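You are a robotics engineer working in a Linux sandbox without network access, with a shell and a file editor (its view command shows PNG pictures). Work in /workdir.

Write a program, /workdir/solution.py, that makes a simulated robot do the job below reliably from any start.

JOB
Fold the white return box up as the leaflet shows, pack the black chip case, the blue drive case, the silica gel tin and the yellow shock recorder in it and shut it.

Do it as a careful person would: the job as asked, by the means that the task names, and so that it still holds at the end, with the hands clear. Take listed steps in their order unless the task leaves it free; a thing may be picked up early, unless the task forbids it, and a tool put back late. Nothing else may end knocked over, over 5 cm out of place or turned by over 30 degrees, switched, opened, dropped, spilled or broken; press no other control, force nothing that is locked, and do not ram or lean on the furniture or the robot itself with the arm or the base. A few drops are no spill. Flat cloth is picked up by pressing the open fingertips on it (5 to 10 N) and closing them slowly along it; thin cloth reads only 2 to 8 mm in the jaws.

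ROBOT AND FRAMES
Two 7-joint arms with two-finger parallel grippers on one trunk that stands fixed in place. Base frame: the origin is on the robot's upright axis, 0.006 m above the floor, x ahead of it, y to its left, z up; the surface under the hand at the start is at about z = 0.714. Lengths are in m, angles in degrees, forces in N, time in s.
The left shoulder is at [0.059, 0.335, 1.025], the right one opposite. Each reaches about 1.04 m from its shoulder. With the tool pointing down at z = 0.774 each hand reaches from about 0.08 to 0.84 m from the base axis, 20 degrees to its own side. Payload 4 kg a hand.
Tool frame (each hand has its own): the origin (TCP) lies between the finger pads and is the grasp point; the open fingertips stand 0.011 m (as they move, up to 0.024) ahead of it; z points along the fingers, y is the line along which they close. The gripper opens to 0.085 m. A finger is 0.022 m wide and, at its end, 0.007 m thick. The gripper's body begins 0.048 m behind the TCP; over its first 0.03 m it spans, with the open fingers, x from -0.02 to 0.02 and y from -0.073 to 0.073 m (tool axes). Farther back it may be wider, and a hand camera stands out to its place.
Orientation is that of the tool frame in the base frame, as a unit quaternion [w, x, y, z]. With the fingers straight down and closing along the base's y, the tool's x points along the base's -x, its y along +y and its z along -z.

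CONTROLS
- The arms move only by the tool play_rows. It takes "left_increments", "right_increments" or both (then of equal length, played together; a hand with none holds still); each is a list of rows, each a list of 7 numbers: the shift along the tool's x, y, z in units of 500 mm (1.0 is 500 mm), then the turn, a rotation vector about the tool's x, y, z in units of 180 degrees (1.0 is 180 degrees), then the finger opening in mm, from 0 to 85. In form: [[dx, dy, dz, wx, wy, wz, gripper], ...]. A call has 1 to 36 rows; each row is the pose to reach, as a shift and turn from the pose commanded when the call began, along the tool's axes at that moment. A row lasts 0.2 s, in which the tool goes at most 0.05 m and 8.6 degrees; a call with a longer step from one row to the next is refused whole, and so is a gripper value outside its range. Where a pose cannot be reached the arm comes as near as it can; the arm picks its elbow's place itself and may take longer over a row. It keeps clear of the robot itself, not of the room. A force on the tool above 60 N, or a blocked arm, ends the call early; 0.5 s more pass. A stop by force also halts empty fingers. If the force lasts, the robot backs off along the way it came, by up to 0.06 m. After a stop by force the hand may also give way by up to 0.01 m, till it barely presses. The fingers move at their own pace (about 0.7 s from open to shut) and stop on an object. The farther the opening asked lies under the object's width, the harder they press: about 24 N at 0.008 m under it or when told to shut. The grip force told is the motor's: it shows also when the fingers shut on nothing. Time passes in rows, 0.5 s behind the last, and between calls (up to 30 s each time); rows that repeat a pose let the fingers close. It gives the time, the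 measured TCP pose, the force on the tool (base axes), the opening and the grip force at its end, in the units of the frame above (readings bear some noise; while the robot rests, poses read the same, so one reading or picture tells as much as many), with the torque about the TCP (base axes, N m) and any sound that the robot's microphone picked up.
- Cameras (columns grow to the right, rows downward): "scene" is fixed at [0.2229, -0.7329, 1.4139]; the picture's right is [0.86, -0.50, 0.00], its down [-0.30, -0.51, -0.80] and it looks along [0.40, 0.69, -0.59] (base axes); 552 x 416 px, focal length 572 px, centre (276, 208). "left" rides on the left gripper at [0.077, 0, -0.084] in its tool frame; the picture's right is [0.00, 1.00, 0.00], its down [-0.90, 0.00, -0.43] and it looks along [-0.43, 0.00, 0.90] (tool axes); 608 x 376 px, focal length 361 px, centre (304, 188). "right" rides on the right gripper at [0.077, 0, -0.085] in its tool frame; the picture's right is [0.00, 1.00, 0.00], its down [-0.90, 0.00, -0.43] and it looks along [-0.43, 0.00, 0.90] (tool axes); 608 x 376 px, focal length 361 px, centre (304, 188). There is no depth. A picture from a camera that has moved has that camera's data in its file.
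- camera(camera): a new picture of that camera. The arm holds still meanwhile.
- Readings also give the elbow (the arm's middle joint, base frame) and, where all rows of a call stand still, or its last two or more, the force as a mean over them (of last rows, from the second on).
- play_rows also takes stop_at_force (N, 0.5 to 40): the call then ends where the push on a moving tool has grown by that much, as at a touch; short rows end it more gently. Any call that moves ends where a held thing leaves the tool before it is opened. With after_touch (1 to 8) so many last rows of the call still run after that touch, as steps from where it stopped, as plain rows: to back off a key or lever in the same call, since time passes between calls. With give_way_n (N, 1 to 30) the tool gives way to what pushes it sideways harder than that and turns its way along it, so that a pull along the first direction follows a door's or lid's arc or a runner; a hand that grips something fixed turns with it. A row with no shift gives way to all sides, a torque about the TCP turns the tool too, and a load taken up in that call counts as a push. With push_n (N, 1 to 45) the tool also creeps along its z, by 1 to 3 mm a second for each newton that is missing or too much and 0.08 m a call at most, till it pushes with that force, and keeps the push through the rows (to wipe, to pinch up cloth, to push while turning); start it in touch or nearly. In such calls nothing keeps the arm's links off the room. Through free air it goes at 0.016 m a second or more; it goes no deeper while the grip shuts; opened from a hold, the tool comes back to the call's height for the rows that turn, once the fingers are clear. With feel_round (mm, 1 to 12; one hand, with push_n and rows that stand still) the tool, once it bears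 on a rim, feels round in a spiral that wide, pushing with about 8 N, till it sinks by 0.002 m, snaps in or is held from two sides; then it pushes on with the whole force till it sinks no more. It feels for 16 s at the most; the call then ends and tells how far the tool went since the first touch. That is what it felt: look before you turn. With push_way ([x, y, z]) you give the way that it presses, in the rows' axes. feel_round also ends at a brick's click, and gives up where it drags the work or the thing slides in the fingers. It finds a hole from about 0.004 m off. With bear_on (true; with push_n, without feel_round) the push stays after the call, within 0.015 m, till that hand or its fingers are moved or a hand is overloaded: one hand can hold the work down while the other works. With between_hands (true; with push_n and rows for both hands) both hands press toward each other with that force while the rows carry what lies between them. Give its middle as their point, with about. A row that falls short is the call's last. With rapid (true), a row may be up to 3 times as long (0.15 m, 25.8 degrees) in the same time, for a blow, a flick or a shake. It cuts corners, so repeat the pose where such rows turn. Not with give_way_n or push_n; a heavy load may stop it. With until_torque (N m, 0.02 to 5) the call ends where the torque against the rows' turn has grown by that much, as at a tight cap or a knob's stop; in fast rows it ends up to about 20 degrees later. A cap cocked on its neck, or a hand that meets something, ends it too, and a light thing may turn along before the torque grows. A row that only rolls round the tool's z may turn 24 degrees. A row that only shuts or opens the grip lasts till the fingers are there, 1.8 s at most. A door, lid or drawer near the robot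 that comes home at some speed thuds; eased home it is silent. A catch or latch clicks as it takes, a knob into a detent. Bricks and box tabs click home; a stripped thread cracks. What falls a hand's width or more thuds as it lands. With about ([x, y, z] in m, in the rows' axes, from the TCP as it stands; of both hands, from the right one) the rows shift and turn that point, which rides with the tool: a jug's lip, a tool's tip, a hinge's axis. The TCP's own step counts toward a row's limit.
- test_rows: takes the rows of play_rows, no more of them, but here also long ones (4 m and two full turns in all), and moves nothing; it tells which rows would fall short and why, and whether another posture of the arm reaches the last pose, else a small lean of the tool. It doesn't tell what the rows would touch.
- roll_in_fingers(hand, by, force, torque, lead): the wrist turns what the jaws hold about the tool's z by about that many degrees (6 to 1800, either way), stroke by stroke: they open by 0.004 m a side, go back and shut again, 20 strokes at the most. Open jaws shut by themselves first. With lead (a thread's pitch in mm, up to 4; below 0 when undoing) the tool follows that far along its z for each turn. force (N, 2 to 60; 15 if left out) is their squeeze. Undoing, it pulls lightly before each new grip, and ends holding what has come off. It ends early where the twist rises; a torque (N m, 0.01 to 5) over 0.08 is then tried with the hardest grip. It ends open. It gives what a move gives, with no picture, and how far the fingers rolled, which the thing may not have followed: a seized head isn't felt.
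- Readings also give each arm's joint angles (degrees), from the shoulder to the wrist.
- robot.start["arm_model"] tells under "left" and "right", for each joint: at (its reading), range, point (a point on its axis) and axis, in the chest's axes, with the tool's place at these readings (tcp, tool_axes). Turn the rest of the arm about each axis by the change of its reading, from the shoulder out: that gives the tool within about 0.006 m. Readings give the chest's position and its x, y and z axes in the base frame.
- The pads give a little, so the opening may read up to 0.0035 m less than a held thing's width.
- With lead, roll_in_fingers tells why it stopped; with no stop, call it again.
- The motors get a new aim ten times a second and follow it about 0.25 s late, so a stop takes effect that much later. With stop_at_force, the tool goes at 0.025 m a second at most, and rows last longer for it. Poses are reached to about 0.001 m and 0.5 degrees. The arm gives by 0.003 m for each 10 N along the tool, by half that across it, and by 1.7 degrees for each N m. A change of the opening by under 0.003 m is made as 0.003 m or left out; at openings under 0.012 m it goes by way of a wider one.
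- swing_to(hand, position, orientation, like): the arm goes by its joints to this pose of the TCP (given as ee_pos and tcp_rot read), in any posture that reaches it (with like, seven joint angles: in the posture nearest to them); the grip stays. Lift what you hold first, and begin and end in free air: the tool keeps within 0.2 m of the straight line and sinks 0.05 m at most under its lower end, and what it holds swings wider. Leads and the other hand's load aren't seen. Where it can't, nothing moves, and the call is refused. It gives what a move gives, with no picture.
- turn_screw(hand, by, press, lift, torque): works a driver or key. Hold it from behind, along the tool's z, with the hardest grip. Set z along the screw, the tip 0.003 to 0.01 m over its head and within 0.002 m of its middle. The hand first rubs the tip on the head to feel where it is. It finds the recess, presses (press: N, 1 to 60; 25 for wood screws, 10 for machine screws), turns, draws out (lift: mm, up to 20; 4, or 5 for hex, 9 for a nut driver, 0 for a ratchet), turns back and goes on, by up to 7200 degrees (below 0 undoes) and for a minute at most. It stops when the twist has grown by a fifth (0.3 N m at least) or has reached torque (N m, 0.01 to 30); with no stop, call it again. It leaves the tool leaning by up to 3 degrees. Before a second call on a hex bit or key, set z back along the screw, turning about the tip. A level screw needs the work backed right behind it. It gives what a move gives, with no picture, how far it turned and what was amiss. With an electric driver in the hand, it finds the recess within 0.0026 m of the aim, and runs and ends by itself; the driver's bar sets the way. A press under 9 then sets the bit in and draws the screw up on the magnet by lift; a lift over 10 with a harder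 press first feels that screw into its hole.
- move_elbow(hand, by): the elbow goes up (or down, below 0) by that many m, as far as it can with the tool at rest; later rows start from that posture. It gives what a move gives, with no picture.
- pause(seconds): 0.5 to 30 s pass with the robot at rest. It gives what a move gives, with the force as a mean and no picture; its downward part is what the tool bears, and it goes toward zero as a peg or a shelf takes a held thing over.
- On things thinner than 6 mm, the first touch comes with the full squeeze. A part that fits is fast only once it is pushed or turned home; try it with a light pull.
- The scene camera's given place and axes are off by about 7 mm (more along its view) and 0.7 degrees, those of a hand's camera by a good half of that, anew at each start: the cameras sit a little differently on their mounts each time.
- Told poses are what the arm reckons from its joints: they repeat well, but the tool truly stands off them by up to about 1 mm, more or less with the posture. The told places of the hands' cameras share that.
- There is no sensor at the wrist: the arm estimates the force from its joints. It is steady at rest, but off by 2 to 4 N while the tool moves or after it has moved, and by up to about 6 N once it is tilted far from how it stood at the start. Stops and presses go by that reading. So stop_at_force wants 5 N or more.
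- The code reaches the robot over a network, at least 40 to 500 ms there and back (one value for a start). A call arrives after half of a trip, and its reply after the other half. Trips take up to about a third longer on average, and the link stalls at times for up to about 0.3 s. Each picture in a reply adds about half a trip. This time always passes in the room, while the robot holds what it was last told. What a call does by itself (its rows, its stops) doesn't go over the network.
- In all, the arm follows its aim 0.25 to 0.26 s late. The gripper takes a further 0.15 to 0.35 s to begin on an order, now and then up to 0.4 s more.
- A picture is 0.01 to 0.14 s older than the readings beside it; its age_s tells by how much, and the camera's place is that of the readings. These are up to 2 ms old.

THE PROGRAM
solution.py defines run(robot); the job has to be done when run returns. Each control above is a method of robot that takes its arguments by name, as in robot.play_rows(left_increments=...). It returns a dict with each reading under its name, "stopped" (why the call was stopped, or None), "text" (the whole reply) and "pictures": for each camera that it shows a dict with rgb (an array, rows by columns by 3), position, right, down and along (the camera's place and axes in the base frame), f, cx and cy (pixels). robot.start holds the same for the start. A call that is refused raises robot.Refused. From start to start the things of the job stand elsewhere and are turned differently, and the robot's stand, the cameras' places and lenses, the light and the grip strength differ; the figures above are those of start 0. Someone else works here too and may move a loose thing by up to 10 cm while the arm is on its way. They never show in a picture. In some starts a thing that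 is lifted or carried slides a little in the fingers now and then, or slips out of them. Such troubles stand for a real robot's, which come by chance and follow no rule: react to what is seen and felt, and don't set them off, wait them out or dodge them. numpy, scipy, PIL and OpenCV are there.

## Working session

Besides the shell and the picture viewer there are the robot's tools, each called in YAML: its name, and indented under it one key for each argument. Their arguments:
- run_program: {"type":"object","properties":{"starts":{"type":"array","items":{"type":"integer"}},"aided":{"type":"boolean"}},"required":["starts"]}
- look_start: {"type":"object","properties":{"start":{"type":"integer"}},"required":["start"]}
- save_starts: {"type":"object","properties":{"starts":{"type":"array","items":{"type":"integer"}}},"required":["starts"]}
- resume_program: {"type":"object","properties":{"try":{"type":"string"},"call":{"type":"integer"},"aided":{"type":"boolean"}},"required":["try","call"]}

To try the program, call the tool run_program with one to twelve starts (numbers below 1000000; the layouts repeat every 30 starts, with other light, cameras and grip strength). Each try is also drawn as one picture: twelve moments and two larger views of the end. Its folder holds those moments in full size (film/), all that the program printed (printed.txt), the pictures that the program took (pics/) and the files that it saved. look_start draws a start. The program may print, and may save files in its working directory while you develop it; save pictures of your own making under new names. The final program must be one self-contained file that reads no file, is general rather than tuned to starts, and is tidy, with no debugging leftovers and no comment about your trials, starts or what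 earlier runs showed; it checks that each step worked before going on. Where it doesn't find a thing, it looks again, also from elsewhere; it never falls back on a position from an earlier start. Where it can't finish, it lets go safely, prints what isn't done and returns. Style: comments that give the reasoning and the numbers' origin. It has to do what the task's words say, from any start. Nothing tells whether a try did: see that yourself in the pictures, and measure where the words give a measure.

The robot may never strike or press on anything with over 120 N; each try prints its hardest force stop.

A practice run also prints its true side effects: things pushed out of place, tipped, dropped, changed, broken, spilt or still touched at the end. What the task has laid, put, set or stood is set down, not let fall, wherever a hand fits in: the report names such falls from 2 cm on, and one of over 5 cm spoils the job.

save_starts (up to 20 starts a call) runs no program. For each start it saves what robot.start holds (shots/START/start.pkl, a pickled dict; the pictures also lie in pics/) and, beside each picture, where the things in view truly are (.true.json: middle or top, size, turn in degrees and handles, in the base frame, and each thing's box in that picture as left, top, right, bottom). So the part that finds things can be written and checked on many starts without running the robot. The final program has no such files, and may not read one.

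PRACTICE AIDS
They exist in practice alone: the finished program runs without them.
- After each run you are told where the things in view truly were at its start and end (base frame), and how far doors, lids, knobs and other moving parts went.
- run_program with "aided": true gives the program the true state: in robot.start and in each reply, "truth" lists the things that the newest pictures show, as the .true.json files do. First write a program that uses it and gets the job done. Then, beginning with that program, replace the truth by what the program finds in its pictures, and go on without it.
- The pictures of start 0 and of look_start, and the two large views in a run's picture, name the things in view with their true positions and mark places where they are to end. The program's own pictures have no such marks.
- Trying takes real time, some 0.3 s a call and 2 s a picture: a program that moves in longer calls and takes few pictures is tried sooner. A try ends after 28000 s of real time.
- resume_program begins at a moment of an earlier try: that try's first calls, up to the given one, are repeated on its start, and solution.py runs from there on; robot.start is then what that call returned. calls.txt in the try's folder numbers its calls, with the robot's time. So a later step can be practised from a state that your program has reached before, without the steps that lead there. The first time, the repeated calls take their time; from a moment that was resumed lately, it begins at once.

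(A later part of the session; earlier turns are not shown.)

run_program:
  starts: [22,23,25,26,27,28,29,24,12]
  aided: true

```text
start 22: the program ran to its end; ended at 45 s after 17 calls; force stops 0; side effects: none; picture: runs/067_start22/film.png
truly, at the start (base frame, m): white return box middle [0.4, 0.24, 0.714], turned -66.0 degrees; black chip case middle [0.457, 0.031, 0.721], turned -63.0 degrees; white return box inside top [0.402, 0.241, 0.715], turned -66.0 degrees; blue drive case middle [0.717, 0.155, 0.721], turned 107.0 degrees; silica gel tin middle [0.541, 0.065, 0.721], turned 43.0 degrees; yellow shock recorder middle [0.65, 0.11, 0.721], turned -58.0 degrees; white return box left lid wing middle [0.557, 0.437, 0.714], turned to 0.0 degrees (shut 90.0, open 0.0); white return box left back ear middle [0.451, 0.401, 0.714], turned to 0.0 degrees (shut 90.0, open 0.0); white return box lid middle [0.601, 0.328, 0.714], turned to 0.0 degrees (shut 90.0, open 0.0); white return box lid flap middle [0.695, 0.369, 0.714], turned to 0.0 degrees (shut 90.0, open 0.0); white return box back wall middle [0.503, 0.285, 0.714], turned to -0.0 degrees (shut 90.0, open 0.0); white return box left side middle [0.349, 0.357, 0.714], turned to 0.0 degrees (shut 90.0, open 0.0); white return box right front ear middle [0.348, 0.079, 0.714], turned to -0.0 degrees (shut 90.0, open 0.0); white return box right lid wing middle [0.651, 0.223, 0.714], turned to 0.0 degrees (shut 90.0, open 0.0); white return box right side middle [0.451, 0.124, 0.714], turned to 0.0 degrees (shut 90.0, open 0.0); folded blue t-shirt middle [0.6, -0.161, 0.742], turned -74.0 degrees
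truly, at the end (base frame, m): white return box middle [0.4, 0.24, 0.714], turned -66.0 degrees; black chip case middle [0.457, 0.031, 0.721], turned -63.0 degrees; white return box inside top [0.402, 0.241, 0.715], turned -66.0 degrees; blue drive case middle [0.717, 0.155, 0.721], turned 107.0 degrees; silica gel tin middle [0.541, 0.065, 0.721], turned 43.0 degrees; yellow shock recorder middle [0.65, 0.11, 0.721], turned -58.0 degrees; white return box left back ear middle [0.451, 0.401, 0.714], turned to 0.0 degrees (shut 90.0, open 0.0); white return box right side middle [0.451, 0.124, 0.714], turned to 0.0 degrees (shut 90.0, open 0.0); white return box back wall middle [0.503, 0.285, 0.714], turned to -0.0 degrees (shut 90.0, open 0.0); white return box right back ear middle [0.553, 0.169, 0.714], turned to 0.0 degrees (shut 90.0, open 0.0); white return box left side middle [0.349, 0.357, 0.714], turned to 0.0 degrees (shut 90.0, open 0.0); white return box left lid wing middle [0.557, 0.437, 0.714], turned to 0.0 degrees (shut 90.0, open 0.0); white return box right front ear middle [0.348, 0.079, 0.714], turned to -0.0 degrees (shut 90.0, open 0.0); white return box lid middle [0.601, 0.328, 0.714], turned to 0.0 degrees (shut 90.0, open 0.0); white return box front wall middle [0.297, 0.195, 0.714], turned to -0.0 degrees (shut 90.0, open 0.0); white return box wall top middle [0.271, 0.184, 0.714], turned to -0.0 degrees (shut 90.0, open 0.0)
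truly, parts that move: white return box left lid wing turns from 90 (shut) to 0 (open) degrees: 0 at the start, 0 to 0 on the way, 0 at the end; white return box left back ear turns from 90 (shut) to 0 (open) degrees: 0 at the start, 0 to 0 on the way, 0 at the end; white return box lid turns from 90 (shut) to 0 (open) degrees: 0 at the start, 0 to 0 on the way, 0 at the end; white return box lid flap turns from 90 (shut) to 0 (open) degrees: 0 at the start, 0 to 0 on the way, 0 at the end; white return box back wall turns from 90 (shut) to 0 (open) degrees: -0 at the start, -0 to -0 on the way, -0 at the end; white return box left side turns from 90 (shut) to 0 (open) degrees: 0 at the start, 0 to 0 on the way, 0 at the end; white return box right front ear turns from 90 (shut) to 0 (open) degrees: -0 at the start, -0 to -0 on the way, -0 at the end; white return box right lid wing turns from 90 (shut) to 0 (open) degrees: 0 at the start, 0 to 0 on the way, 0 at the end

start 23: the program ran to its end; ended at 36 s after 18 calls; force stops 0; side effects: none; picture: runs/067_start23/film.png
truly, at the start (base frame, m): white return box middle [0.451, 0.092, 0.714], turned -88.0 degrees; black chip case middle [0.413, -0.126, 0.721], turned -161.0 degrees; white return box inside top [0.453, 0.092, 0.716], turned -88.0 degrees; blue drive case middle [0.549, -0.134, 0.721], turned 161.0 degrees; silica gel tin middle [0.334, -0.114, 0.721], turned 110.0 degrees; yellow shock recorder middle [0.638, -0.097, 0.722], turned -100.0 degrees; white return box back wall middle [0.563, 0.095, 0.714], turned to -0.0 degrees (shut 90.0, open 0.0); white return box left back ear middle [0.559, 0.222, 0.714], turned to 0.0 degrees (shut 90.0, open 0.0); white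 return box left side middle [0.447, 0.219, 0.714], turned to 0.0 degrees (shut 90.0, open 0.0); folded blue t-shirt middle [0.552, -0.387, 0.742], turned -83.0 degrees; white return box lid middle [0.67, 0.098, 0.714], turned to 0.0 degrees (shut 90.0, open 0.0); white return box left lid wing middle [0.67, 0.215, 0.714], turned to 0.0 degrees (shut 90.0, open 0.0); white return box right back ear middle [0.566, -0.032, 0.714], turned to 0.0 degrees (shut 90.0, open 0.0); folded blue t-shirt middle [0.568, -0.38, 0.722], turned -85.0 degrees; white return box right side middle [0.455, -0.035, 0.714], turned to 0.0 degrees (shut 90.0, open 0.0); white return box front wall middle [0.339, 0.089, 0.714], turned to -0.0 degrees (shut 90.0, open 0.0)
truly, at the end (base frame, m): white return box middle [0.451, 0.092, 0.714], turned -88.0 degrees; black chip case middle [0.413, -0.126, 0.721], turned -161.0 degrees; white return box inside top [0.453, 0.092, 0.716], turned -88.0 degrees; blue drive case middle [0.549, -0.134, 0.721], turned 161.0 degrees; silica gel tin middle [0.334, -0.114, 0.721], turned 110.0 degrees; yellow shock recorder middle [0.638, -0.097, 0.722], turned -100.0 degrees; white return box right side middle [0.455, -0.035, 0.714], turned to 0.0 degrees (shut 90.0, open 0.0); white return box left side middle [0.447, 0.219, 0.714], turned to 0.0 degrees (shut 90.0, open 0.0); white return box left back ear middle [0.559, 0.222, 0.714], turned to 0.0 degrees (shut 90.0, open 0.0); white return box right back ear middle [0.566, -0.032, 0.714], turned to 0.0 degrees (shut 90.0, open 0.0); white return box back wall middle [0.563, 0.095, 0.714], turned to -0.0 degrees (shut 90.0, open 0.0); white return box right front ear middle [0.342, -0.038, 0.714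], turned to -0.0 degrees (shut 90.0, open 0.0); white return box left front ear middle [0.335, 0.216, 0.714], turned to -0.0 degrees (shut 90.0, open 0.0); white return box left lid wing middle [0.67, 0.215, 0.714], turned to 0.0 degrees (shut 90.0, open 0.0); white return box right lid wing middle [0.677, -0.018, 0.714], turned to 0.0 degrees (shut 90.0, open 0.0); white return box front wall middle [0.339, 0.089, 0.714], turned to -0.0 degrees (shut 90.0, open 0.0)
truly, parts that move: white return box back wall turns from 90 (shut) to 0 (open) degrees: -0 at the start, -0 to -0 on the way, -0 at the end; white return box left back ear turns from 90 (shut) to 0 (open) degrees: 0 at the start, 0 to 0 on the way, 0 at the end; white return box left side turns from 90 (shut) to 0 (open) degrees: 0 at the start, 0 to 0 on the way, 0 at the end; white return box lid turns from 90 (shut) to 0 (open) degrees: 0 at the start, 0 to 0 on the way, 0 at the end; white return box left lid wing turns from 90 (shut) to 0 (open) degrees: 0 at the start, 0 to 0 on the way, 0 at the end; white return box right back ear turns from 90 (shut) to 0 (open) degrees: 0 at the start, 0 to 0 on the way, 0 at the end; white return box right side turns from 90 (shut) to 0 (open) degrees: 0 at the start, 0 to 0 on the way, 0 at the end; white return box front wall turns from 90 (shut) to 0 (open) degrees: -0 at the start, -0 to -0 on the way, -0 at the end

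start 25: the program ran to its end; ended at 36 s after 17 calls; force stops 0; side effects: none; picture: runs/067_start25/film.png
truly, at the start (base frame, m): white return box middle [0.47, 0.092, 0.712], turned -65.0 degrees; black chip case middle [0.416, -0.175, 0.719], turned -61.0 degrees; white return box inside top [0.472, 0.093, 0.714], turned -65.0 degrees; blue drive case middle [0.503, -0.124, 0.719], turned 20.0 degrees; silica gel tin middle [0.647, -0.091, 0.719], turned 100.0 degrees; yellow shock recorder middle [0.743, -0.01, 0.72], turned -72.0 degrees; folded blue t-shirt middle [0.728, -0.317, 0.74], turned -58.0 degrees; folded blue t-shirt middle [0.74, -0.304, 0.72], turned -61.0 degrees; white return box right side middle [0.525, -0.023, 0.712], turned to 0.0 degrees (shut 90.0, open 0.0); white return box right front ear middle [0.423, -0.071, 0.712], turned to -0.0 degrees (shut 90.0, open 0.0); white return box left side middle [0.416, 0.207, 0.712], turned to 0.0 degrees (shut 90.0, open 0.0); white return box left front ear middle [0.314, 0.159, 0.712], turned to -0.0 degrees (shut 90.0, open 0.0); white return box left back ear middle [0.517, 0.254, 0.712], turned to 0.0 degrees (shut 90.0, open 0.0); white return box front wall middle [0.369, 0.044, 0.712], turned to -0.0 degrees (shut 90.0, open 0.0); white return box back wall middle [0.572, 0.14, 0.712], turned to -0.0 degrees (shut 90.0, open 0.0); white return box right back ear middle [0.626, 0.025, 0.712], turned to 0.0 degrees (shut 90.0, open 0.0)
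truly, at the end (base frame, m): white return box middle [0.47, 0.092, 0.712], turned -65.0 degrees; black chip case middle [0.416, -0.175, 0.719], turned -61.0 degrees; white return box inside top [0.472, 0.093, 0.714], turned -65.0 degrees; blue drive case middle [0.503, -0.124, 0.719], turned 20.0 degrees; silica gel tin middle [0.647, -0.091, 0.719], turned 100.0 degrees; yellow shock recorder middle [0.743, -0.01, 0.72], turned -72.0 degrees; white return box right side middle [0.525, -0.023, 0.712], turned to 0.0 degrees (shut 90.0, open 0.0); white return box left back ear middle [0.517, 0.254, 0.712], turned to 0.0 degrees (shut 90.0, open 0.0); white return box back wall middle [0.572, 0.14, 0.712], turned to -0.0 degrees (shut 90.0, open 0.0); white return box right back ear middle [0.626, 0.025, 0.712], turned to 0.0 degrees (shut 90.0, open 0.0); white return box left side middle [0.416, 0.207, 0.712], turned to 0.0 degrees (shut 90.0, open 0.0); white return box left lid wing middle [0.622, 0.293, 0.712], turned to 0.0 degrees (shut 90.0, open 0.0); white return box right front ear middle [0.423, -0.071, 0.712], turned to -0.0 degrees (shut 90.0, open 0.0); white return box lid middle [0.669, 0.185, 0.712], turned to 0.0 degrees (shut 90.0, open 0.0); white return box front wall middle [0.369, 0.044, 0.712], turned to -0.0 degrees (shut 90.0, open 0.0); white return box wall top middle [0.343, 0.032, 0.712], turned to -0.0 degrees (shut 90.0, open 0.0)
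truly, parts that move: white return box right side turns from 90 (shut) to 0 (open) degrees: 0 at the start, 0 to 0 on the way, 0 at the end; white return box right front ear turns from 90 (shut) to 0 (open) degrees: -0 at the start, -0 to -0 on the way, -0 at the end; white return box left side turns from 90 (shut) to 0 (open) degrees: 0 at the start, 0 to 0 on the way, 0 at the end; white return box left front ear turns from 90 (shut) to 0 (open) degrees: -0 at the start, -0 to -0 on the way, -0 at the end; white return box left back ear turns from 90 (shut) to 0 (open) degrees: 0 at the start, 0 to 0 on the way, 0 at the end; white return box front wall turns from 90 (shut) to 0 (open) degrees: -0 at the start, -0 to -0 on the way, -0 at the end; white return box back wall turns from 90 (shut) to 0 (open) degrees: -0 at the start, -0 to -0 on the way, -0 at the end; white return box right back ear turns from 90 (shut) to 0 (open) degrees: 0 at the start, 0 to 0 on the way, 0 at the end

start 26: the program ran to its end; ended at 36 s after 16 calls; force stops 0; side effects: none; picture: runs/067_start26/film.png
truly, at the start (base frame, m): white return box middle [0.409, 0.083, 0.722], turned -73.0 degrees; black chip case middle [0.34, -0.15, 0.729], turned -31.0 degrees; white return box inside top [0.41, 0.083, 0.724], turned -73.0 degrees; blue drive case middle [0.456, -0.136, 0.729], turned -91.0 degrees; silica gel tin middle [0.549, -0.124, 0.729], turned 1.0 degrees; yellow shock recorder middle [0.646, -0.087, 0.73], turned 44.0 degrees; white return box left lid wing middle [0.586, 0.261, 0.722], turned to 0.0 degrees (shut 90.0, open 0.0); folded blue t-shirt middle [0.503, -0.381, 0.75], turned -89.0 degrees; white return box left back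 ear middle [0.478, 0.237, 0.722], turned to 0.0 degrees (shut 90.0, open 0.0); white return box lid middle [0.618, 0.148, 0.722], turned to -0.0 degrees (shut 90.0, open 0.0); folded blue t-shirt middle [0.52, -0.377, 0.73], turned -92.0 degrees; white return box back wall middle [0.516, 0.116, 0.722], turned to -0.0 degrees (shut 90.0, open 0.0); white return box lid flap middle [0.716, 0.179, 0.722], turned to 0.0 degrees (shut 90.0, open 0.0); white return box left side middle [0.371, 0.204, 0.722], turned to 0.0 degrees (shut 90.0, open 0.0); white return box right lid wing middle [0.656, 0.038, 0.722], turned to 0.0 degrees (shut 90.0, open 0.0); white return box right back ear middle [0.553, -0.005, 0.722], turned to 0.0 degrees (shut 90.0, open 0.0)
truly, at the end (base frame, m): white return box middle [0.409, 0.083, 0.722], turned -73.0 degrees; black chip case middle [0.34, -0.15, 0.729], turned -31.0 degrees; white return box inside top [0.41, 0.083, 0.724], turned -73.0 degrees; blue drive case middle [0.456, -0.136, 0.729], turned -91.0 degrees; silica gel tin middle [0.549, -0.124, 0.729], turned 1.0 degrees; yellow shock recorder middle [0.646, -0.087, 0.73], turned 44.0 degrees; white return box left back ear middle [0.478, 0.237, 0.722], turned to 0.0 degrees (shut 90.0, open 0.0); white return box right side middle [0.447, -0.039, 0.722], turned to 0.0 degrees (shut 90.0, open 0.0); white return box right back ear middle [0.553, -0.005, 0.722], turned to 0.0 degrees (shut 90.0, open 0.0); white return box left side middle [0.371, 0.204, 0.722], turned to 0.0 degrees (shut 90.0, open 0.0); white return box back wall middle [0.516, 0.116, 0.722], turned to -0.0 degrees (shut 90.0, open 0.0); white return box left lid wing middle [0.586, 0.261, 0.722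], turned to 0.0 degrees (shut 90.0, open 0.0); white return box lid middle [0.618, 0.148, 0.722], turned to -0.0 degrees (shut 90.0, open 0.0); white return box right front ear middle [0.339, -0.072, 0.722], turned to -0.0 degrees (shut 90.0, open 0.0); white return box right lid wing middle [0.656, 0.038, 0.722], turned to 0.0 degrees (shut 90.0, open 0.0); white return box front wall middle [0.302, 0.049, 0.722], turned to -0.0 degrees (shut 90.0, open 0.0)
truly, parts that move: white return box left lid wing turns from 90 (shut) to 0 (open) degrees: 0 at the start, 0 to 0 on the way, 0 at the end; white return box left back ear turns from 90 (shut) to 0 (open) degrees: 0 at the start, 0 to 0 on the way, 0 at the end; white return box lid turns from 90 (shut) to 0 (open) degrees: -0 at the start, -0 to -0 on the way, -0 at the end; white return box back wall turns from 90 (shut) to 0 (open) degrees: -0 at the start, -0 to -0 on the way, -0 at the end; white return box lid flap turns from 90 (shut) to 0 (open) degrees: 0 at the start, 0 to 0 on the way, 0 at the end; white return box left side turns from 90 (shut) to 0 (open) degrees: 0 at the start, 0 to 0 on the way, 0 at the end; white return box right lid wing turns from 90 (shut) to 0 (open) degrees: 0 at the start, 0 to 0 on the way, 0 at the end; white return box right back ear turns from 90 (shut) to 0 (open) degrees: 0 at the start, 0 to 0 on the way, 0 at the end

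start 27: the program ran to its end; ended at 37 s after 17 calls; force stops 0; side effects: none; picture: runs/067_start27/film.png
truly, at the start (base frame, m): white return box middle [0.543, 0.144, 0.725], turned -57.0 degrees; black chip case middle [0.374, -0.074, 0.732], turned -159.0 degrees; white return box inside top [0.545, 0.145, 0.727], turned -57.0 degrees; blue drive case middle [0.474, -0.084, 0.732], turned -96.0 degrees; silica gel tin middle [0.609, -0.066, 0.732], turned -83.0 degrees; yellow shock recorder middle [0.694, -0.059, 0.733], turned -111.0 degrees; folded blue t-shirt middle [0.524, -0.31, 0.753], turned -91.0 degrees; folded blue t-shirt middle [0.541, -0.306, 0.733], turned -94.0 degrees; white return box right front ear middle [0.519, -0.023, 0.725], turned to -0.0 degrees (shut 90.0, open 0.0); white return box left side middle [0.474, 0.251, 0.725], turned to 0.0 degrees (shut 90.0, open 0.0); white return box front wall middle [0.449, 0.083, 0.725], turned to -0.0 degrees (shut 90.0, open 0.0); white return box left front ear middle [0.379, 0.189, 0.725], turned to -0.0 degrees (shut 90.0, open 0.0); white return box back wall middle [0.637, 0.206, 0.725], turned to -0.0 degrees (shut 90.0, open 0.0); white return box left back ear middle [0.567, 0.312, 0.725], turned to 0.0 degrees (shut 90.0, open 0.0); white return box wall top middle [0.425, 0.067, 0.725], turned to -0.0 degrees (shut 90.0, open 0.0); white return box inner wall middle [0.401, 0.052, 0.725], turned to -0.0 degrees (shut 90.0, open 0.0)
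truly, at the end (base frame, m): white return box middle [0.543, 0.144, 0.725], turned -57.0 degrees; black chip case middle [0.374, -0.074, 0.732], turned -159.0 degrees; white return box inside top [0.545, 0.145, 0.727], turned -57.0 degrees; blue drive case middle [0.474, -0.084, 0.732], turned -96.0 degrees; silica gel tin middle [0.609, -0.066, 0.732], turned -83.0 degrees; yellow shock recorder middle [0.694, -0.059, 0.733], turned -111.0 degrees; white return box left back ear middle [0.567, 0.312, 0.725], turned to 0.0 degrees (shut 90.0, open 0.0); white return box right side middle [0.613, 0.038, 0.725], turned to 0.0 degrees (shut 90.0, open 0.0); white return box back wall middle [0.637, 0.206, 0.725], turned to -0.0 degrees (shut 90.0, open 0.0); white return box left side middle [0.474, 0.251, 0.725], turned to 0.0 degrees (shut 90.0, open 0.0); white return box right back ear middle [0.706, 0.099, 0.725], turned to 0.0 degrees (shut 90.0, open 0.0); white return box left lid wing middle [0.665, 0.364, 0.725], turned to 0.0 degrees (shut 90.0, open 0.0); white return box right front ear middle [0.519, -0.023, 0.725], turned to -0.0 degrees (shut 90.0, open 0.0); white return box lid middle [0.727, 0.265, 0.725], turned to -0.0 degrees (shut 90.0, open 0.0); white return box front wall middle [0.449, 0.083, 0.725], turned to -0.0 degrees (shut 90.0, open 0.0); white return box wall top middle [0.425, 0.067, 0.725], turned to -0.0 degrees (shut 90.0, open 0.0)
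truly, parts that move: white return box right front ear turns from 90 (shut) to 0 (open) degrees: -0 at the start, -0 to -0 on the way, -0 at the end; white return box left side turns from 90 (shut) to 0 (open) degrees: 0 at the start, 0 to 0 on the way, 0 at the end; white return box front wall turns from 90 (shut) to 0 (open) degrees: -0 at the start, -0 to -0 on the way, -0 at the end; white return box left front ear turns from 90 (shut) to 0 (open) degrees: -0 at the start, -0 to -0 on the way, -0 at the end; white return box back wall turns from 90 (shut) to 0 (open) degrees: -0 at the start, -0 to -0 on the way, -0 at the end; white return box left back ear turns from 90 (shut) to 0 (open) degrees: 0 at the start, 0 to 0 on the way, 0 at the end; white return box wall top turns from 90 (shut) to 0 (open) degrees: -0 at the start, -0 to -0 on the way, -0 at the end; white return box inner wall turns from 90 (shut) to 0 (open) degrees: -0 at the start, -0 to -0 on the way, -0 at the end

start 28: the program ran to its end; ended at 37 s after 17 calls; force stops 0; side effects: none; picture: runs/067_start28/film.png
truly, at the start (base frame, m): white return box middle [0.506, 0.147, 0.722], turned -75.0 degrees; black chip case middle [0.358, -0.043, 0.729], turned 13.0 degrees; white return box inside top [0.507, 0.148, 0.724], turned -75.0 degrees; blue drive case middle [0.49, -0.063, 0.729], turned 78.0 degrees; silica gel tin middle [0.628, -0.064, 0.729], turned -117.0 degrees; yellow shock recorder middle [0.705, -0.072, 0.73], turned -80.0 degrees; folded blue t-shirt middle [0.526, -0.292, 0.75], turned -90.0 degrees; folded blue t-shirt middle [0.543, -0.287, 0.73], turned -93.0 degrees; white return box right front ear middle [0.43, -0.005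, 0.722], turned to -0.0 degrees (shut 90.0, open 0.0); white return box front wall middle [0.397, 0.118, 0.722], turned to -0.0 degrees (shut 90.0, open 0.0); white return box right side middle [0.539, 0.024, 0.722], turned to 0.0 degrees (shut 90.0, open 0.0); white return box wall top middle [0.37, 0.11, 0.722], turned to -0.0 degrees (shut 90.0, open 0.0); white return box left front ear middle [0.364, 0.24, 0.722], turned to -0.0 degrees (shut 90.0, open 0.0); white return box inner wall middle [0.342, 0.103, 0.722], turned to -0.0 degrees (shut 90.0, open 0.0); white return box left side middle [0.473, 0.27, 0.722], turned to 0.0 degrees (shut 90.0, open 0.0); white return box right back ear middle [0.647, 0.054, 0.722], turned to 0.0 degrees (shut 90.0, open 0.0)
truly, at the end (base frame, m): white return box middle [0.506, 0.147, 0.722], turned -75.0 degrees; black chip case middle [0.358, -0.043, 0.729], turned 13.0 degrees; white return box inside top [0.507, 0.148, 0.724], turned -75.0 degrees; blue drive case middle [0.49, -0.063, 0.729], turned 78.0 degrees; silica gel tin middle [0.628, -0.064, 0.729], turned -117.0 degrees; yellow shock recorder middle [0.705, -0.072, 0.73], turned -80.0 degrees; white return box left back ear middle [0.581, 0.299, 0.722], turned to 0.0 degrees (shut 90.0, open 0.0); white return box right side middle [0.539, 0.024, 0.722], turned to 0.0 degrees (shut 90.0, open 0.0); white return box left side middle [0.473, 0.27, 0.722], turned to 0.0 degrees (shut 90.0, open 0.0); white return box right back ear middle [0.647, 0.054, 0.722], turned to 0.0 degrees (shut 90.0, open 0.0); white return box back wall middle [0.614, 0.176, 0.722], turned to -0.0 degrees (shut 90.0, open 0.0); white return box left lid wing middle [0.69,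 0.318, 0.722], turned to 0.0 degrees (shut 90.0, open 0.0); white return box right front ear middle [0.43, -0.005, 0.722], turned to -0.0 degrees (shut 90.0, open 0.0); white return box left front ear middle [0.364, 0.24, 0.722], turned to -0.0 degrees (shut 90.0, open 0.0); white return box right lid wing middle [0.751, 0.092, 0.722], turned to 0.0 degrees (shut 90.0, open 0.0); white return box lid middle [0.718, 0.204, 0.722], turned to 0.0 degrees (shut 90.0, open 0.0)
truly, parts that move: white return box right front ear turns from 90 (shut) to 0 (open) degrees: -0 at the start, -0 to -0 on the way, -0 at the end; white return box front wall turns from 90 (shut) to 0 (open) degrees: -0 at the start, -0 to -0 on the way, -0 at the end; white return box right side turns from 90 (shut) to 0 (open) degrees: 0 at the start, 0 to 0 on the way, 0 at the end; white return box wall top turns from 90 (shut) to 0 (open) degrees: -0 at the start, -0 to -0 on the way, -0 at the end; white return box left front ear turns from 90 (shut) to 0 (open) degrees: -0 at the start, -0 to -0 on the way, -0 at the end; white return box inner wall turns from 90 (shut) to 0 (open) degrees: -0 at the start, -0 to -0 on the way, -0 at the end; white return box left side turns from 90 (shut) to 0 (open) degrees: 0 at the start, 0 to 0 on the way, 0 at the end; white return box right back ear turns from 90 (shut) to 0 (open) degrees: 0 at the start, 0 to 0 on the way, 0 at the end

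start 29: the program ran to its end; ended at 33 s after 18 calls; force stops 0; side effects: none; picture: runs/067_start29/film.png
truly, at the start (base frame, m): white return box middle [0.486, 0.04, 0.716], turned -24.0 degrees; black chip case middle [0.662, -0.089, 0.723], turned 51.0 degrees; white return box inside top [0.487, 0.041, 0.718], turned -24.0 degrees; blue drive case middle [0.632, -0.161, 0.723], turned -60.0 degrees; silica gel tin middle [0.532, -0.185, 0.723], turned -118.0 degrees; yellow shock recorder middle [0.767, 0.106, 0.724], turned -110.0 degrees; white return box back wall middle [0.531, 0.142, 0.716], turned to -0.0 degrees (shut 90.0, open 0.0); white return box lid middle [0.574, 0.241, 0.716], turned to -0.0 degrees (shut 90.0, open 0.0); white return box left back ear middle [0.415, 0.193, 0.716], turned to 0.0 degrees (shut 90.0, open 0.0); white return box right back ear middle [0.648, 0.091, 0.716], turned to 0.0 degrees (shut 90.0, open 0.0); white return box left lid wing middle [0.468, 0.29, 0.716], turned to 0.0 degrees (shut 90.0, open 0.0); white return box left side middle [0.37, 0.09, 0.716], turned to 0.0 degrees (shut 90.0, open 0.0); white return box right front ear middle [0.558, -0.114, 0.716], turned to -0.0 degrees (shut 90.0, open 0.0); white return box right lid wing middle [0.682, 0.197, 0.716], turned to 0.0 degrees (shut 90.0, open 0.0); white return box inner wall middle [0.419, -0.116, 0.716], turned to -0.0 degrees (shut 90.0, open 0.0); white return box right side middle [0.603, -0.011, 0.716], turned to 0.0 degrees (shut 90.0, open 0.0)
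truly, at the end (base frame, m): white return box middle [0.486, 0.04, 0.716], turned -24.0 degrees; black chip case middle [0.662, -0.089, 0.723], turned 51.0 degrees; white return box inside top [0.487, 0.041, 0.718], turned -24.0 degrees; blue drive case middle [0.632, -0.161, 0.723], turned -60.0 degrees; silica gel tin middle [0.532, -0.185, 0.723], turned -118.0 degrees; yellow shock recorder middle [0.767, 0.106, 0.724], turned -110.0 degrees; white return box back wall middle [0.531, 0.142, 0.716], turned to -0.0 degrees (shut 90.0, open 0.0); white return box left back ear middle [0.415, 0.193, 0.716], turned to 0.0 degrees (shut 90.0, open 0.0); white return box right side middle [0.603, -0.011, 0.716], turned to 0.0 degrees (shut 90.0, open 0.0); white return box lid middle [0.574, 0.241, 0.716], turned to -0.0 degrees (shut 90.0, open 0.0); white return box left lid wing middle [0.468, 0.29, 0.716], turned to 0.0 degrees (shut 90.0, open 0.0); white return box front wall middle [0.442, -0.063, 0.716], turned to -0.0 degrees (shut 90.0, open 0.0); white return box right front ear middle [0.558, -0.114, 0.716], turned to -0.0 degrees (shut 90.0, open 0.0); white return box right back ear middle [0.648, 0.091, 0.716], turned to 0.0 degrees (shut 90.0, open 0.0); white return box left side middle [0.37, 0.09, 0.716], turned to 0.0 degrees (shut 90.0, open 0.0); white return box wall top middle [0.43, -0.09, 0.716], turned to -0.0 degrees (shut 90.0, open 0.0)
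truly, parts that move: white return box back wall turns from 90 (shut) to 0 (open) degrees: -0 at the start, -0 to -0 on the way, -0 at the end; white return box lid turns from 90 (shut) to 0 (open) degrees: -0 at the start, -0 to -0 on the way, -0 at the end; white return box left back ear turns from 90 (shut) to 0 (open) degrees: 0 at the start, 0 to 0 on the way, 0 at the end; white return box right back ear turns from 90 (shut) to 0 (open) degrees: 0 at the start, 0 to 0 on the way, 0 at the end; white return box left lid wing turns from 90 (shut) to 0 (open) degrees: 0 at the start, 0 to 0 on the way, 0 at the end; white return box left side turns from 90 (shut) to 0 (open) degrees: 0 at the start, 0 to 0 on the way, 0 at the end; white return box right front ear turns from 90 (shut) to 0 (open) degrees: -0 at the start, -0 to -0 on the way, -0 at the end; white return box right lid wing turns from 90 (shut) to 0 (open) degrees: 0 at the start, 0 to 0 on the way, 0 at the end

start 24: the program ran to its end; ended at 32 s after 18 calls; force stops 0; side effects: none; picture: runs/067_start24/film.png
truly, at the start (base frame, m): white return box middle [0.544, 0.075, 0.721], turned -23.0 degrees; black chip case middle [0.617, -0.181, 0.728], turned -46.0 degrees; white return box inside top [0.545, 0.076, 0.723], turned -23.0 degrees; blue drive case middle [0.684, -0.085, 0.728], turned -37.0 degrees; silica gel tin middle [0.724, -0.028, 0.728], turned -37.0 degrees; yellow shock recorder middle [0.781, 0.084, 0.729], turned -175.0 degrees; white return box left back ear middle [0.472, 0.228, 0.721], turned to 0.0 degrees (shut 90.0, open 0.0); white return box back wall middle [0.589, 0.178, 0.721], turned to -0.0 degrees (shut 90.0, open 0.0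); white return box left lid wing middle [0.525, 0.325, 0.721], turned to 0.0 degrees (shut 90.0, open 0.0); white return box left side middle [0.428, 0.125, 0.721], turned to 0.0 degrees (shut 90.0, open 0.0); white return box lid middle [0.631, 0.276, 0.721], turned to 0.0 degrees (shut 90.0, open 0.0); white return box inner wall middle [0.477, -0.081, 0.721], turned to -0.0 degrees (shut 90.0, open 0.0); white return box wall top middle [0.488, -0.055, 0.721], turned to -0.0 degrees (shut 90.0, open 0.0); white return box right back ear middle [0.705, 0.127, 0.721], turned to 0.0 degrees (shut 90.0, open 0.0); white return box left front ear middle [0.383, 0.022, 0.721], turned to -0.0 degrees (shut 90.0, open 0.0); white return box lid flap middle [0.672, 0.37, 0.721], turned to 0.0 degrees (shut 90.0, open 0.0)
truly, at the end (base frame, m): white return box middle [0.544, 0.075, 0.721], turned -23.0 degrees; black chip case middle [0.617, -0.181, 0.728], turned -46.0 degrees; white return box inside top [0.545, 0.076, 0.723], turned -23.0 degrees; blue drive case middle [0.684, -0.085, 0.728], turned -37.0 degrees; silica gel tin middle [0.724, -0.028, 0.728], turned -37.0 degrees; yellow shock recorder middle [0.781, 0.084, 0.729], turned -175.0 degrees; white return box back wall middle [0.589, 0.178, 0.721], turned to -0.0 degrees (shut 90.0, open 0.0); white return box left back ear middle [0.472, 0.228, 0.721], turned to 0.0 degrees (shut 90.0, open 0.0); white return box right side middle [0.661, 0.024, 0.721], turned to 0.0 degrees (shut 90.0, open 0.0); white return box lid middle [0.631, 0.276, 0.721], turned to 0.0 degrees (shut 90.0, open 0.0); white return box left lid wing middle [0.525, 0.325, 0.721], turned to 0.0 degrees (shut 90.0, open 0.0);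 white return box front wall middle [0.5, -0.028, 0.721], turned to -0.0 degrees (shut 90.0, open 0.0); white return box right front ear middle [0.616, -0.079, 0.721], turned to -0.0 degrees (shut 90.0, open 0.0); white return box wall top middle [0.488, -0.055, 0.721], turned to -0.0 degrees (shut 90.0, open 0.0); white return box left side middle [0.428, 0.125, 0.721], turned to 0.0 degrees (shut 90.0, open 0.0); white return box right back ear middle [0.705, 0.127, 0.721], turned to 0.0 degrees (shut 90.0, open 0.0)
truly, parts that move: white return box left back ear turns from 90 (shut) to 0 (open) degrees: 0 at the start, 0 to 0 on the way, 0 at the end; white return box back wall turns from 90 (shut) to 0 (open) degrees: -0 at the start, -0 to -0 on the way, -0 at the end; white return box left lid wing turns from 90 (shut) to 0 (open) degrees: 0 at the start, 0 to 0 on the way, 0 at the end; white return box left side turns from 90 (shut) to 0 (open) degrees: 0 at the start, 0 to 0 on the way, 0 at the end; white return box lid turns from 90 (shut) to 0 (open) degrees: 0 at the start, 0 to 0 on the way, 0 at the end; white return box inner wall turns from 90 (shut) to 0 (open) degrees: -0 at the start, -0 to -0 on the way, -0 at the end; white return box wall top turns from 90 (shut) to 0 (open) degrees: -0 at the start, -0 to -0 on the way, -0 at the end; white return box right back ear turns from 90 (shut) to 0 (open) degrees: 0 at the start, 0 to 0 on the way, 0 at the end

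start 12: the program ran to its end; ended at 34 s after 17 calls; force stops 0; side effects: none; picture: runs/067_start12/film.png
truly, at the start (base frame, m): white return box middle [0.55, 0.095, 0.712], turned -50.0 degrees; black chip case middle [0.512, -0.158, 0.719], turned -156.0 degrees; white return box inside top [0.551, 0.097, 0.713], turned -50.0 degrees; blue drive case middle [0.582, -0.145, 0.719], turned -79.0 degrees; silica gel tin middle [0.705, -0.075, 0.719], turned -40.0 degrees; yellow shock recorder middle [0.833, -0.059, 0.719], turned -167.0 degrees; white return box left back ear middle [0.553, 0.265, 0.712], turned to 0.0 degrees (shut 90.0, open 0.0); white return box left side middle [0.467, 0.193, 0.712], turned to 0.0 degrees (shut 90.0, open 0.0); folded blue t-shirt middle [0.664, -0.357, 0.74], turned -78.0 degrees; white return box back wall middle [0.635, 0.168, 0.712], turned to -0.0 degrees (shut 90.0, open 0.0); white return box right front ear middle [0.546, -0.074, 0.712], turned to -0.0 degrees (shut 90.0, open 0.0); folded blue t-shirt middle [0.679, -0.349, 0.72], turned -80.0 degrees; white return box left lid wing middle [0.644, 0.328, 0.712], turned to 0.0 degrees (shut 90.0, open 0.0); white return box lid middle [0.717, 0.237, 0.712], turned to -0.0 degrees (shut 90.0, open 0.0); white return box left front ear middle [0.382, 0.12, 0.712], turned to -0.0 degrees (shut 90.0, open 0.0); white return box front wall middle [0.464, 0.023, 0.712], turned to -0.0 degrees (shut 90.0, open 0.0)
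truly, at the end (base frame, m): white return box middle [0.55, 0.095, 0.712], turned -50.0 degrees; black chip case middle [0.512, -0.158, 0.719], turned -156.0 degrees; white return box inside top [0.551, 0.097, 0.713], turned -50.0 degrees; blue drive case middle [0.582, -0.145, 0.719], turned -79.0 degrees; silica gel tin middle [0.705, -0.075, 0.719], turned -40.0 degrees; yellow shock recorder middle [0.833, -0.059, 0.719], turned -167.0 degrees; white return box left back ear middle [0.553, 0.265, 0.712], turned to 0.0 degrees (shut 90.0, open 0.0); white return box right side middle [0.632, -0.002, 0.712], turned to 0.0 degrees (shut 90.0, open 0.0); white return box back wall middle [0.635, 0.168, 0.712], turned to -0.0 degrees (shut 90.0, open 0.0); white return box left lid wing middle [0.644, 0.328, 0.712], turned to 0.0 degrees (shut 90.0, open 0.0); white return box left side middle [0.467, 0.193, 0.712], turned to 0.0 degrees (shut 90.0, open 0.0); white return box right back ear middle [0.717, 0.071, 0.712], turned to 0.0 degrees (shut 90.0, open 0.0); white return box right front ear middle [0.546, -0.074, 0.712], turned to -0.0 degrees (shut 90.0, open 0.0); white return box lid middle [0.717, 0.237, 0.712], turned to -0.0 degrees (shut 90.0, open 0.0); white return box front wall middle [0.464, 0.023, 0.712], turned to -0.0 degrees (shut 90.0, open 0.0); white return box wall top middle [0.442, 0.004, 0.712], turned to -0.0 degrees (shut 90.0, open 0.0)
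truly, parts that move: white return box left back ear turns from 90 (shut) to 0 (open) degrees: 0 at the start, 0 to 0 on the way, 0 at the end; white return box left side turns from 90 (shut) to 0 (open) degrees: 0 at the start, 0 to 0 on the way, 0 at the end; white return box back wall turns from 90 (shut) to 0 (open) degrees: -0 at the start, -0 to -0 on the way, -0 at the end; white return box right front ear turns from 90 (shut) to 0 (open) degrees: -0 at the start, -0 to -0 on the way, -0 at the end; white return box left lid wing turns from 90 (shut) to 0 (open) degrees: 0 at the start, 0 to 0 on the way, 0 at the end; white return box lid turns from 90 (shut) to 0 (open) degrees: -0 at the start, -0 to -0 on the way, -0 at the end; white return box left front ear turns from 90 (shut) to 0 (open) degrees: -0 at the start, -0 to -0 on the way, -0 at the end; white return box front wall turns from 90 (shut) to 0 (open) degrees: -0 at the start, -0 to -0 on the way, -0 at the end
```

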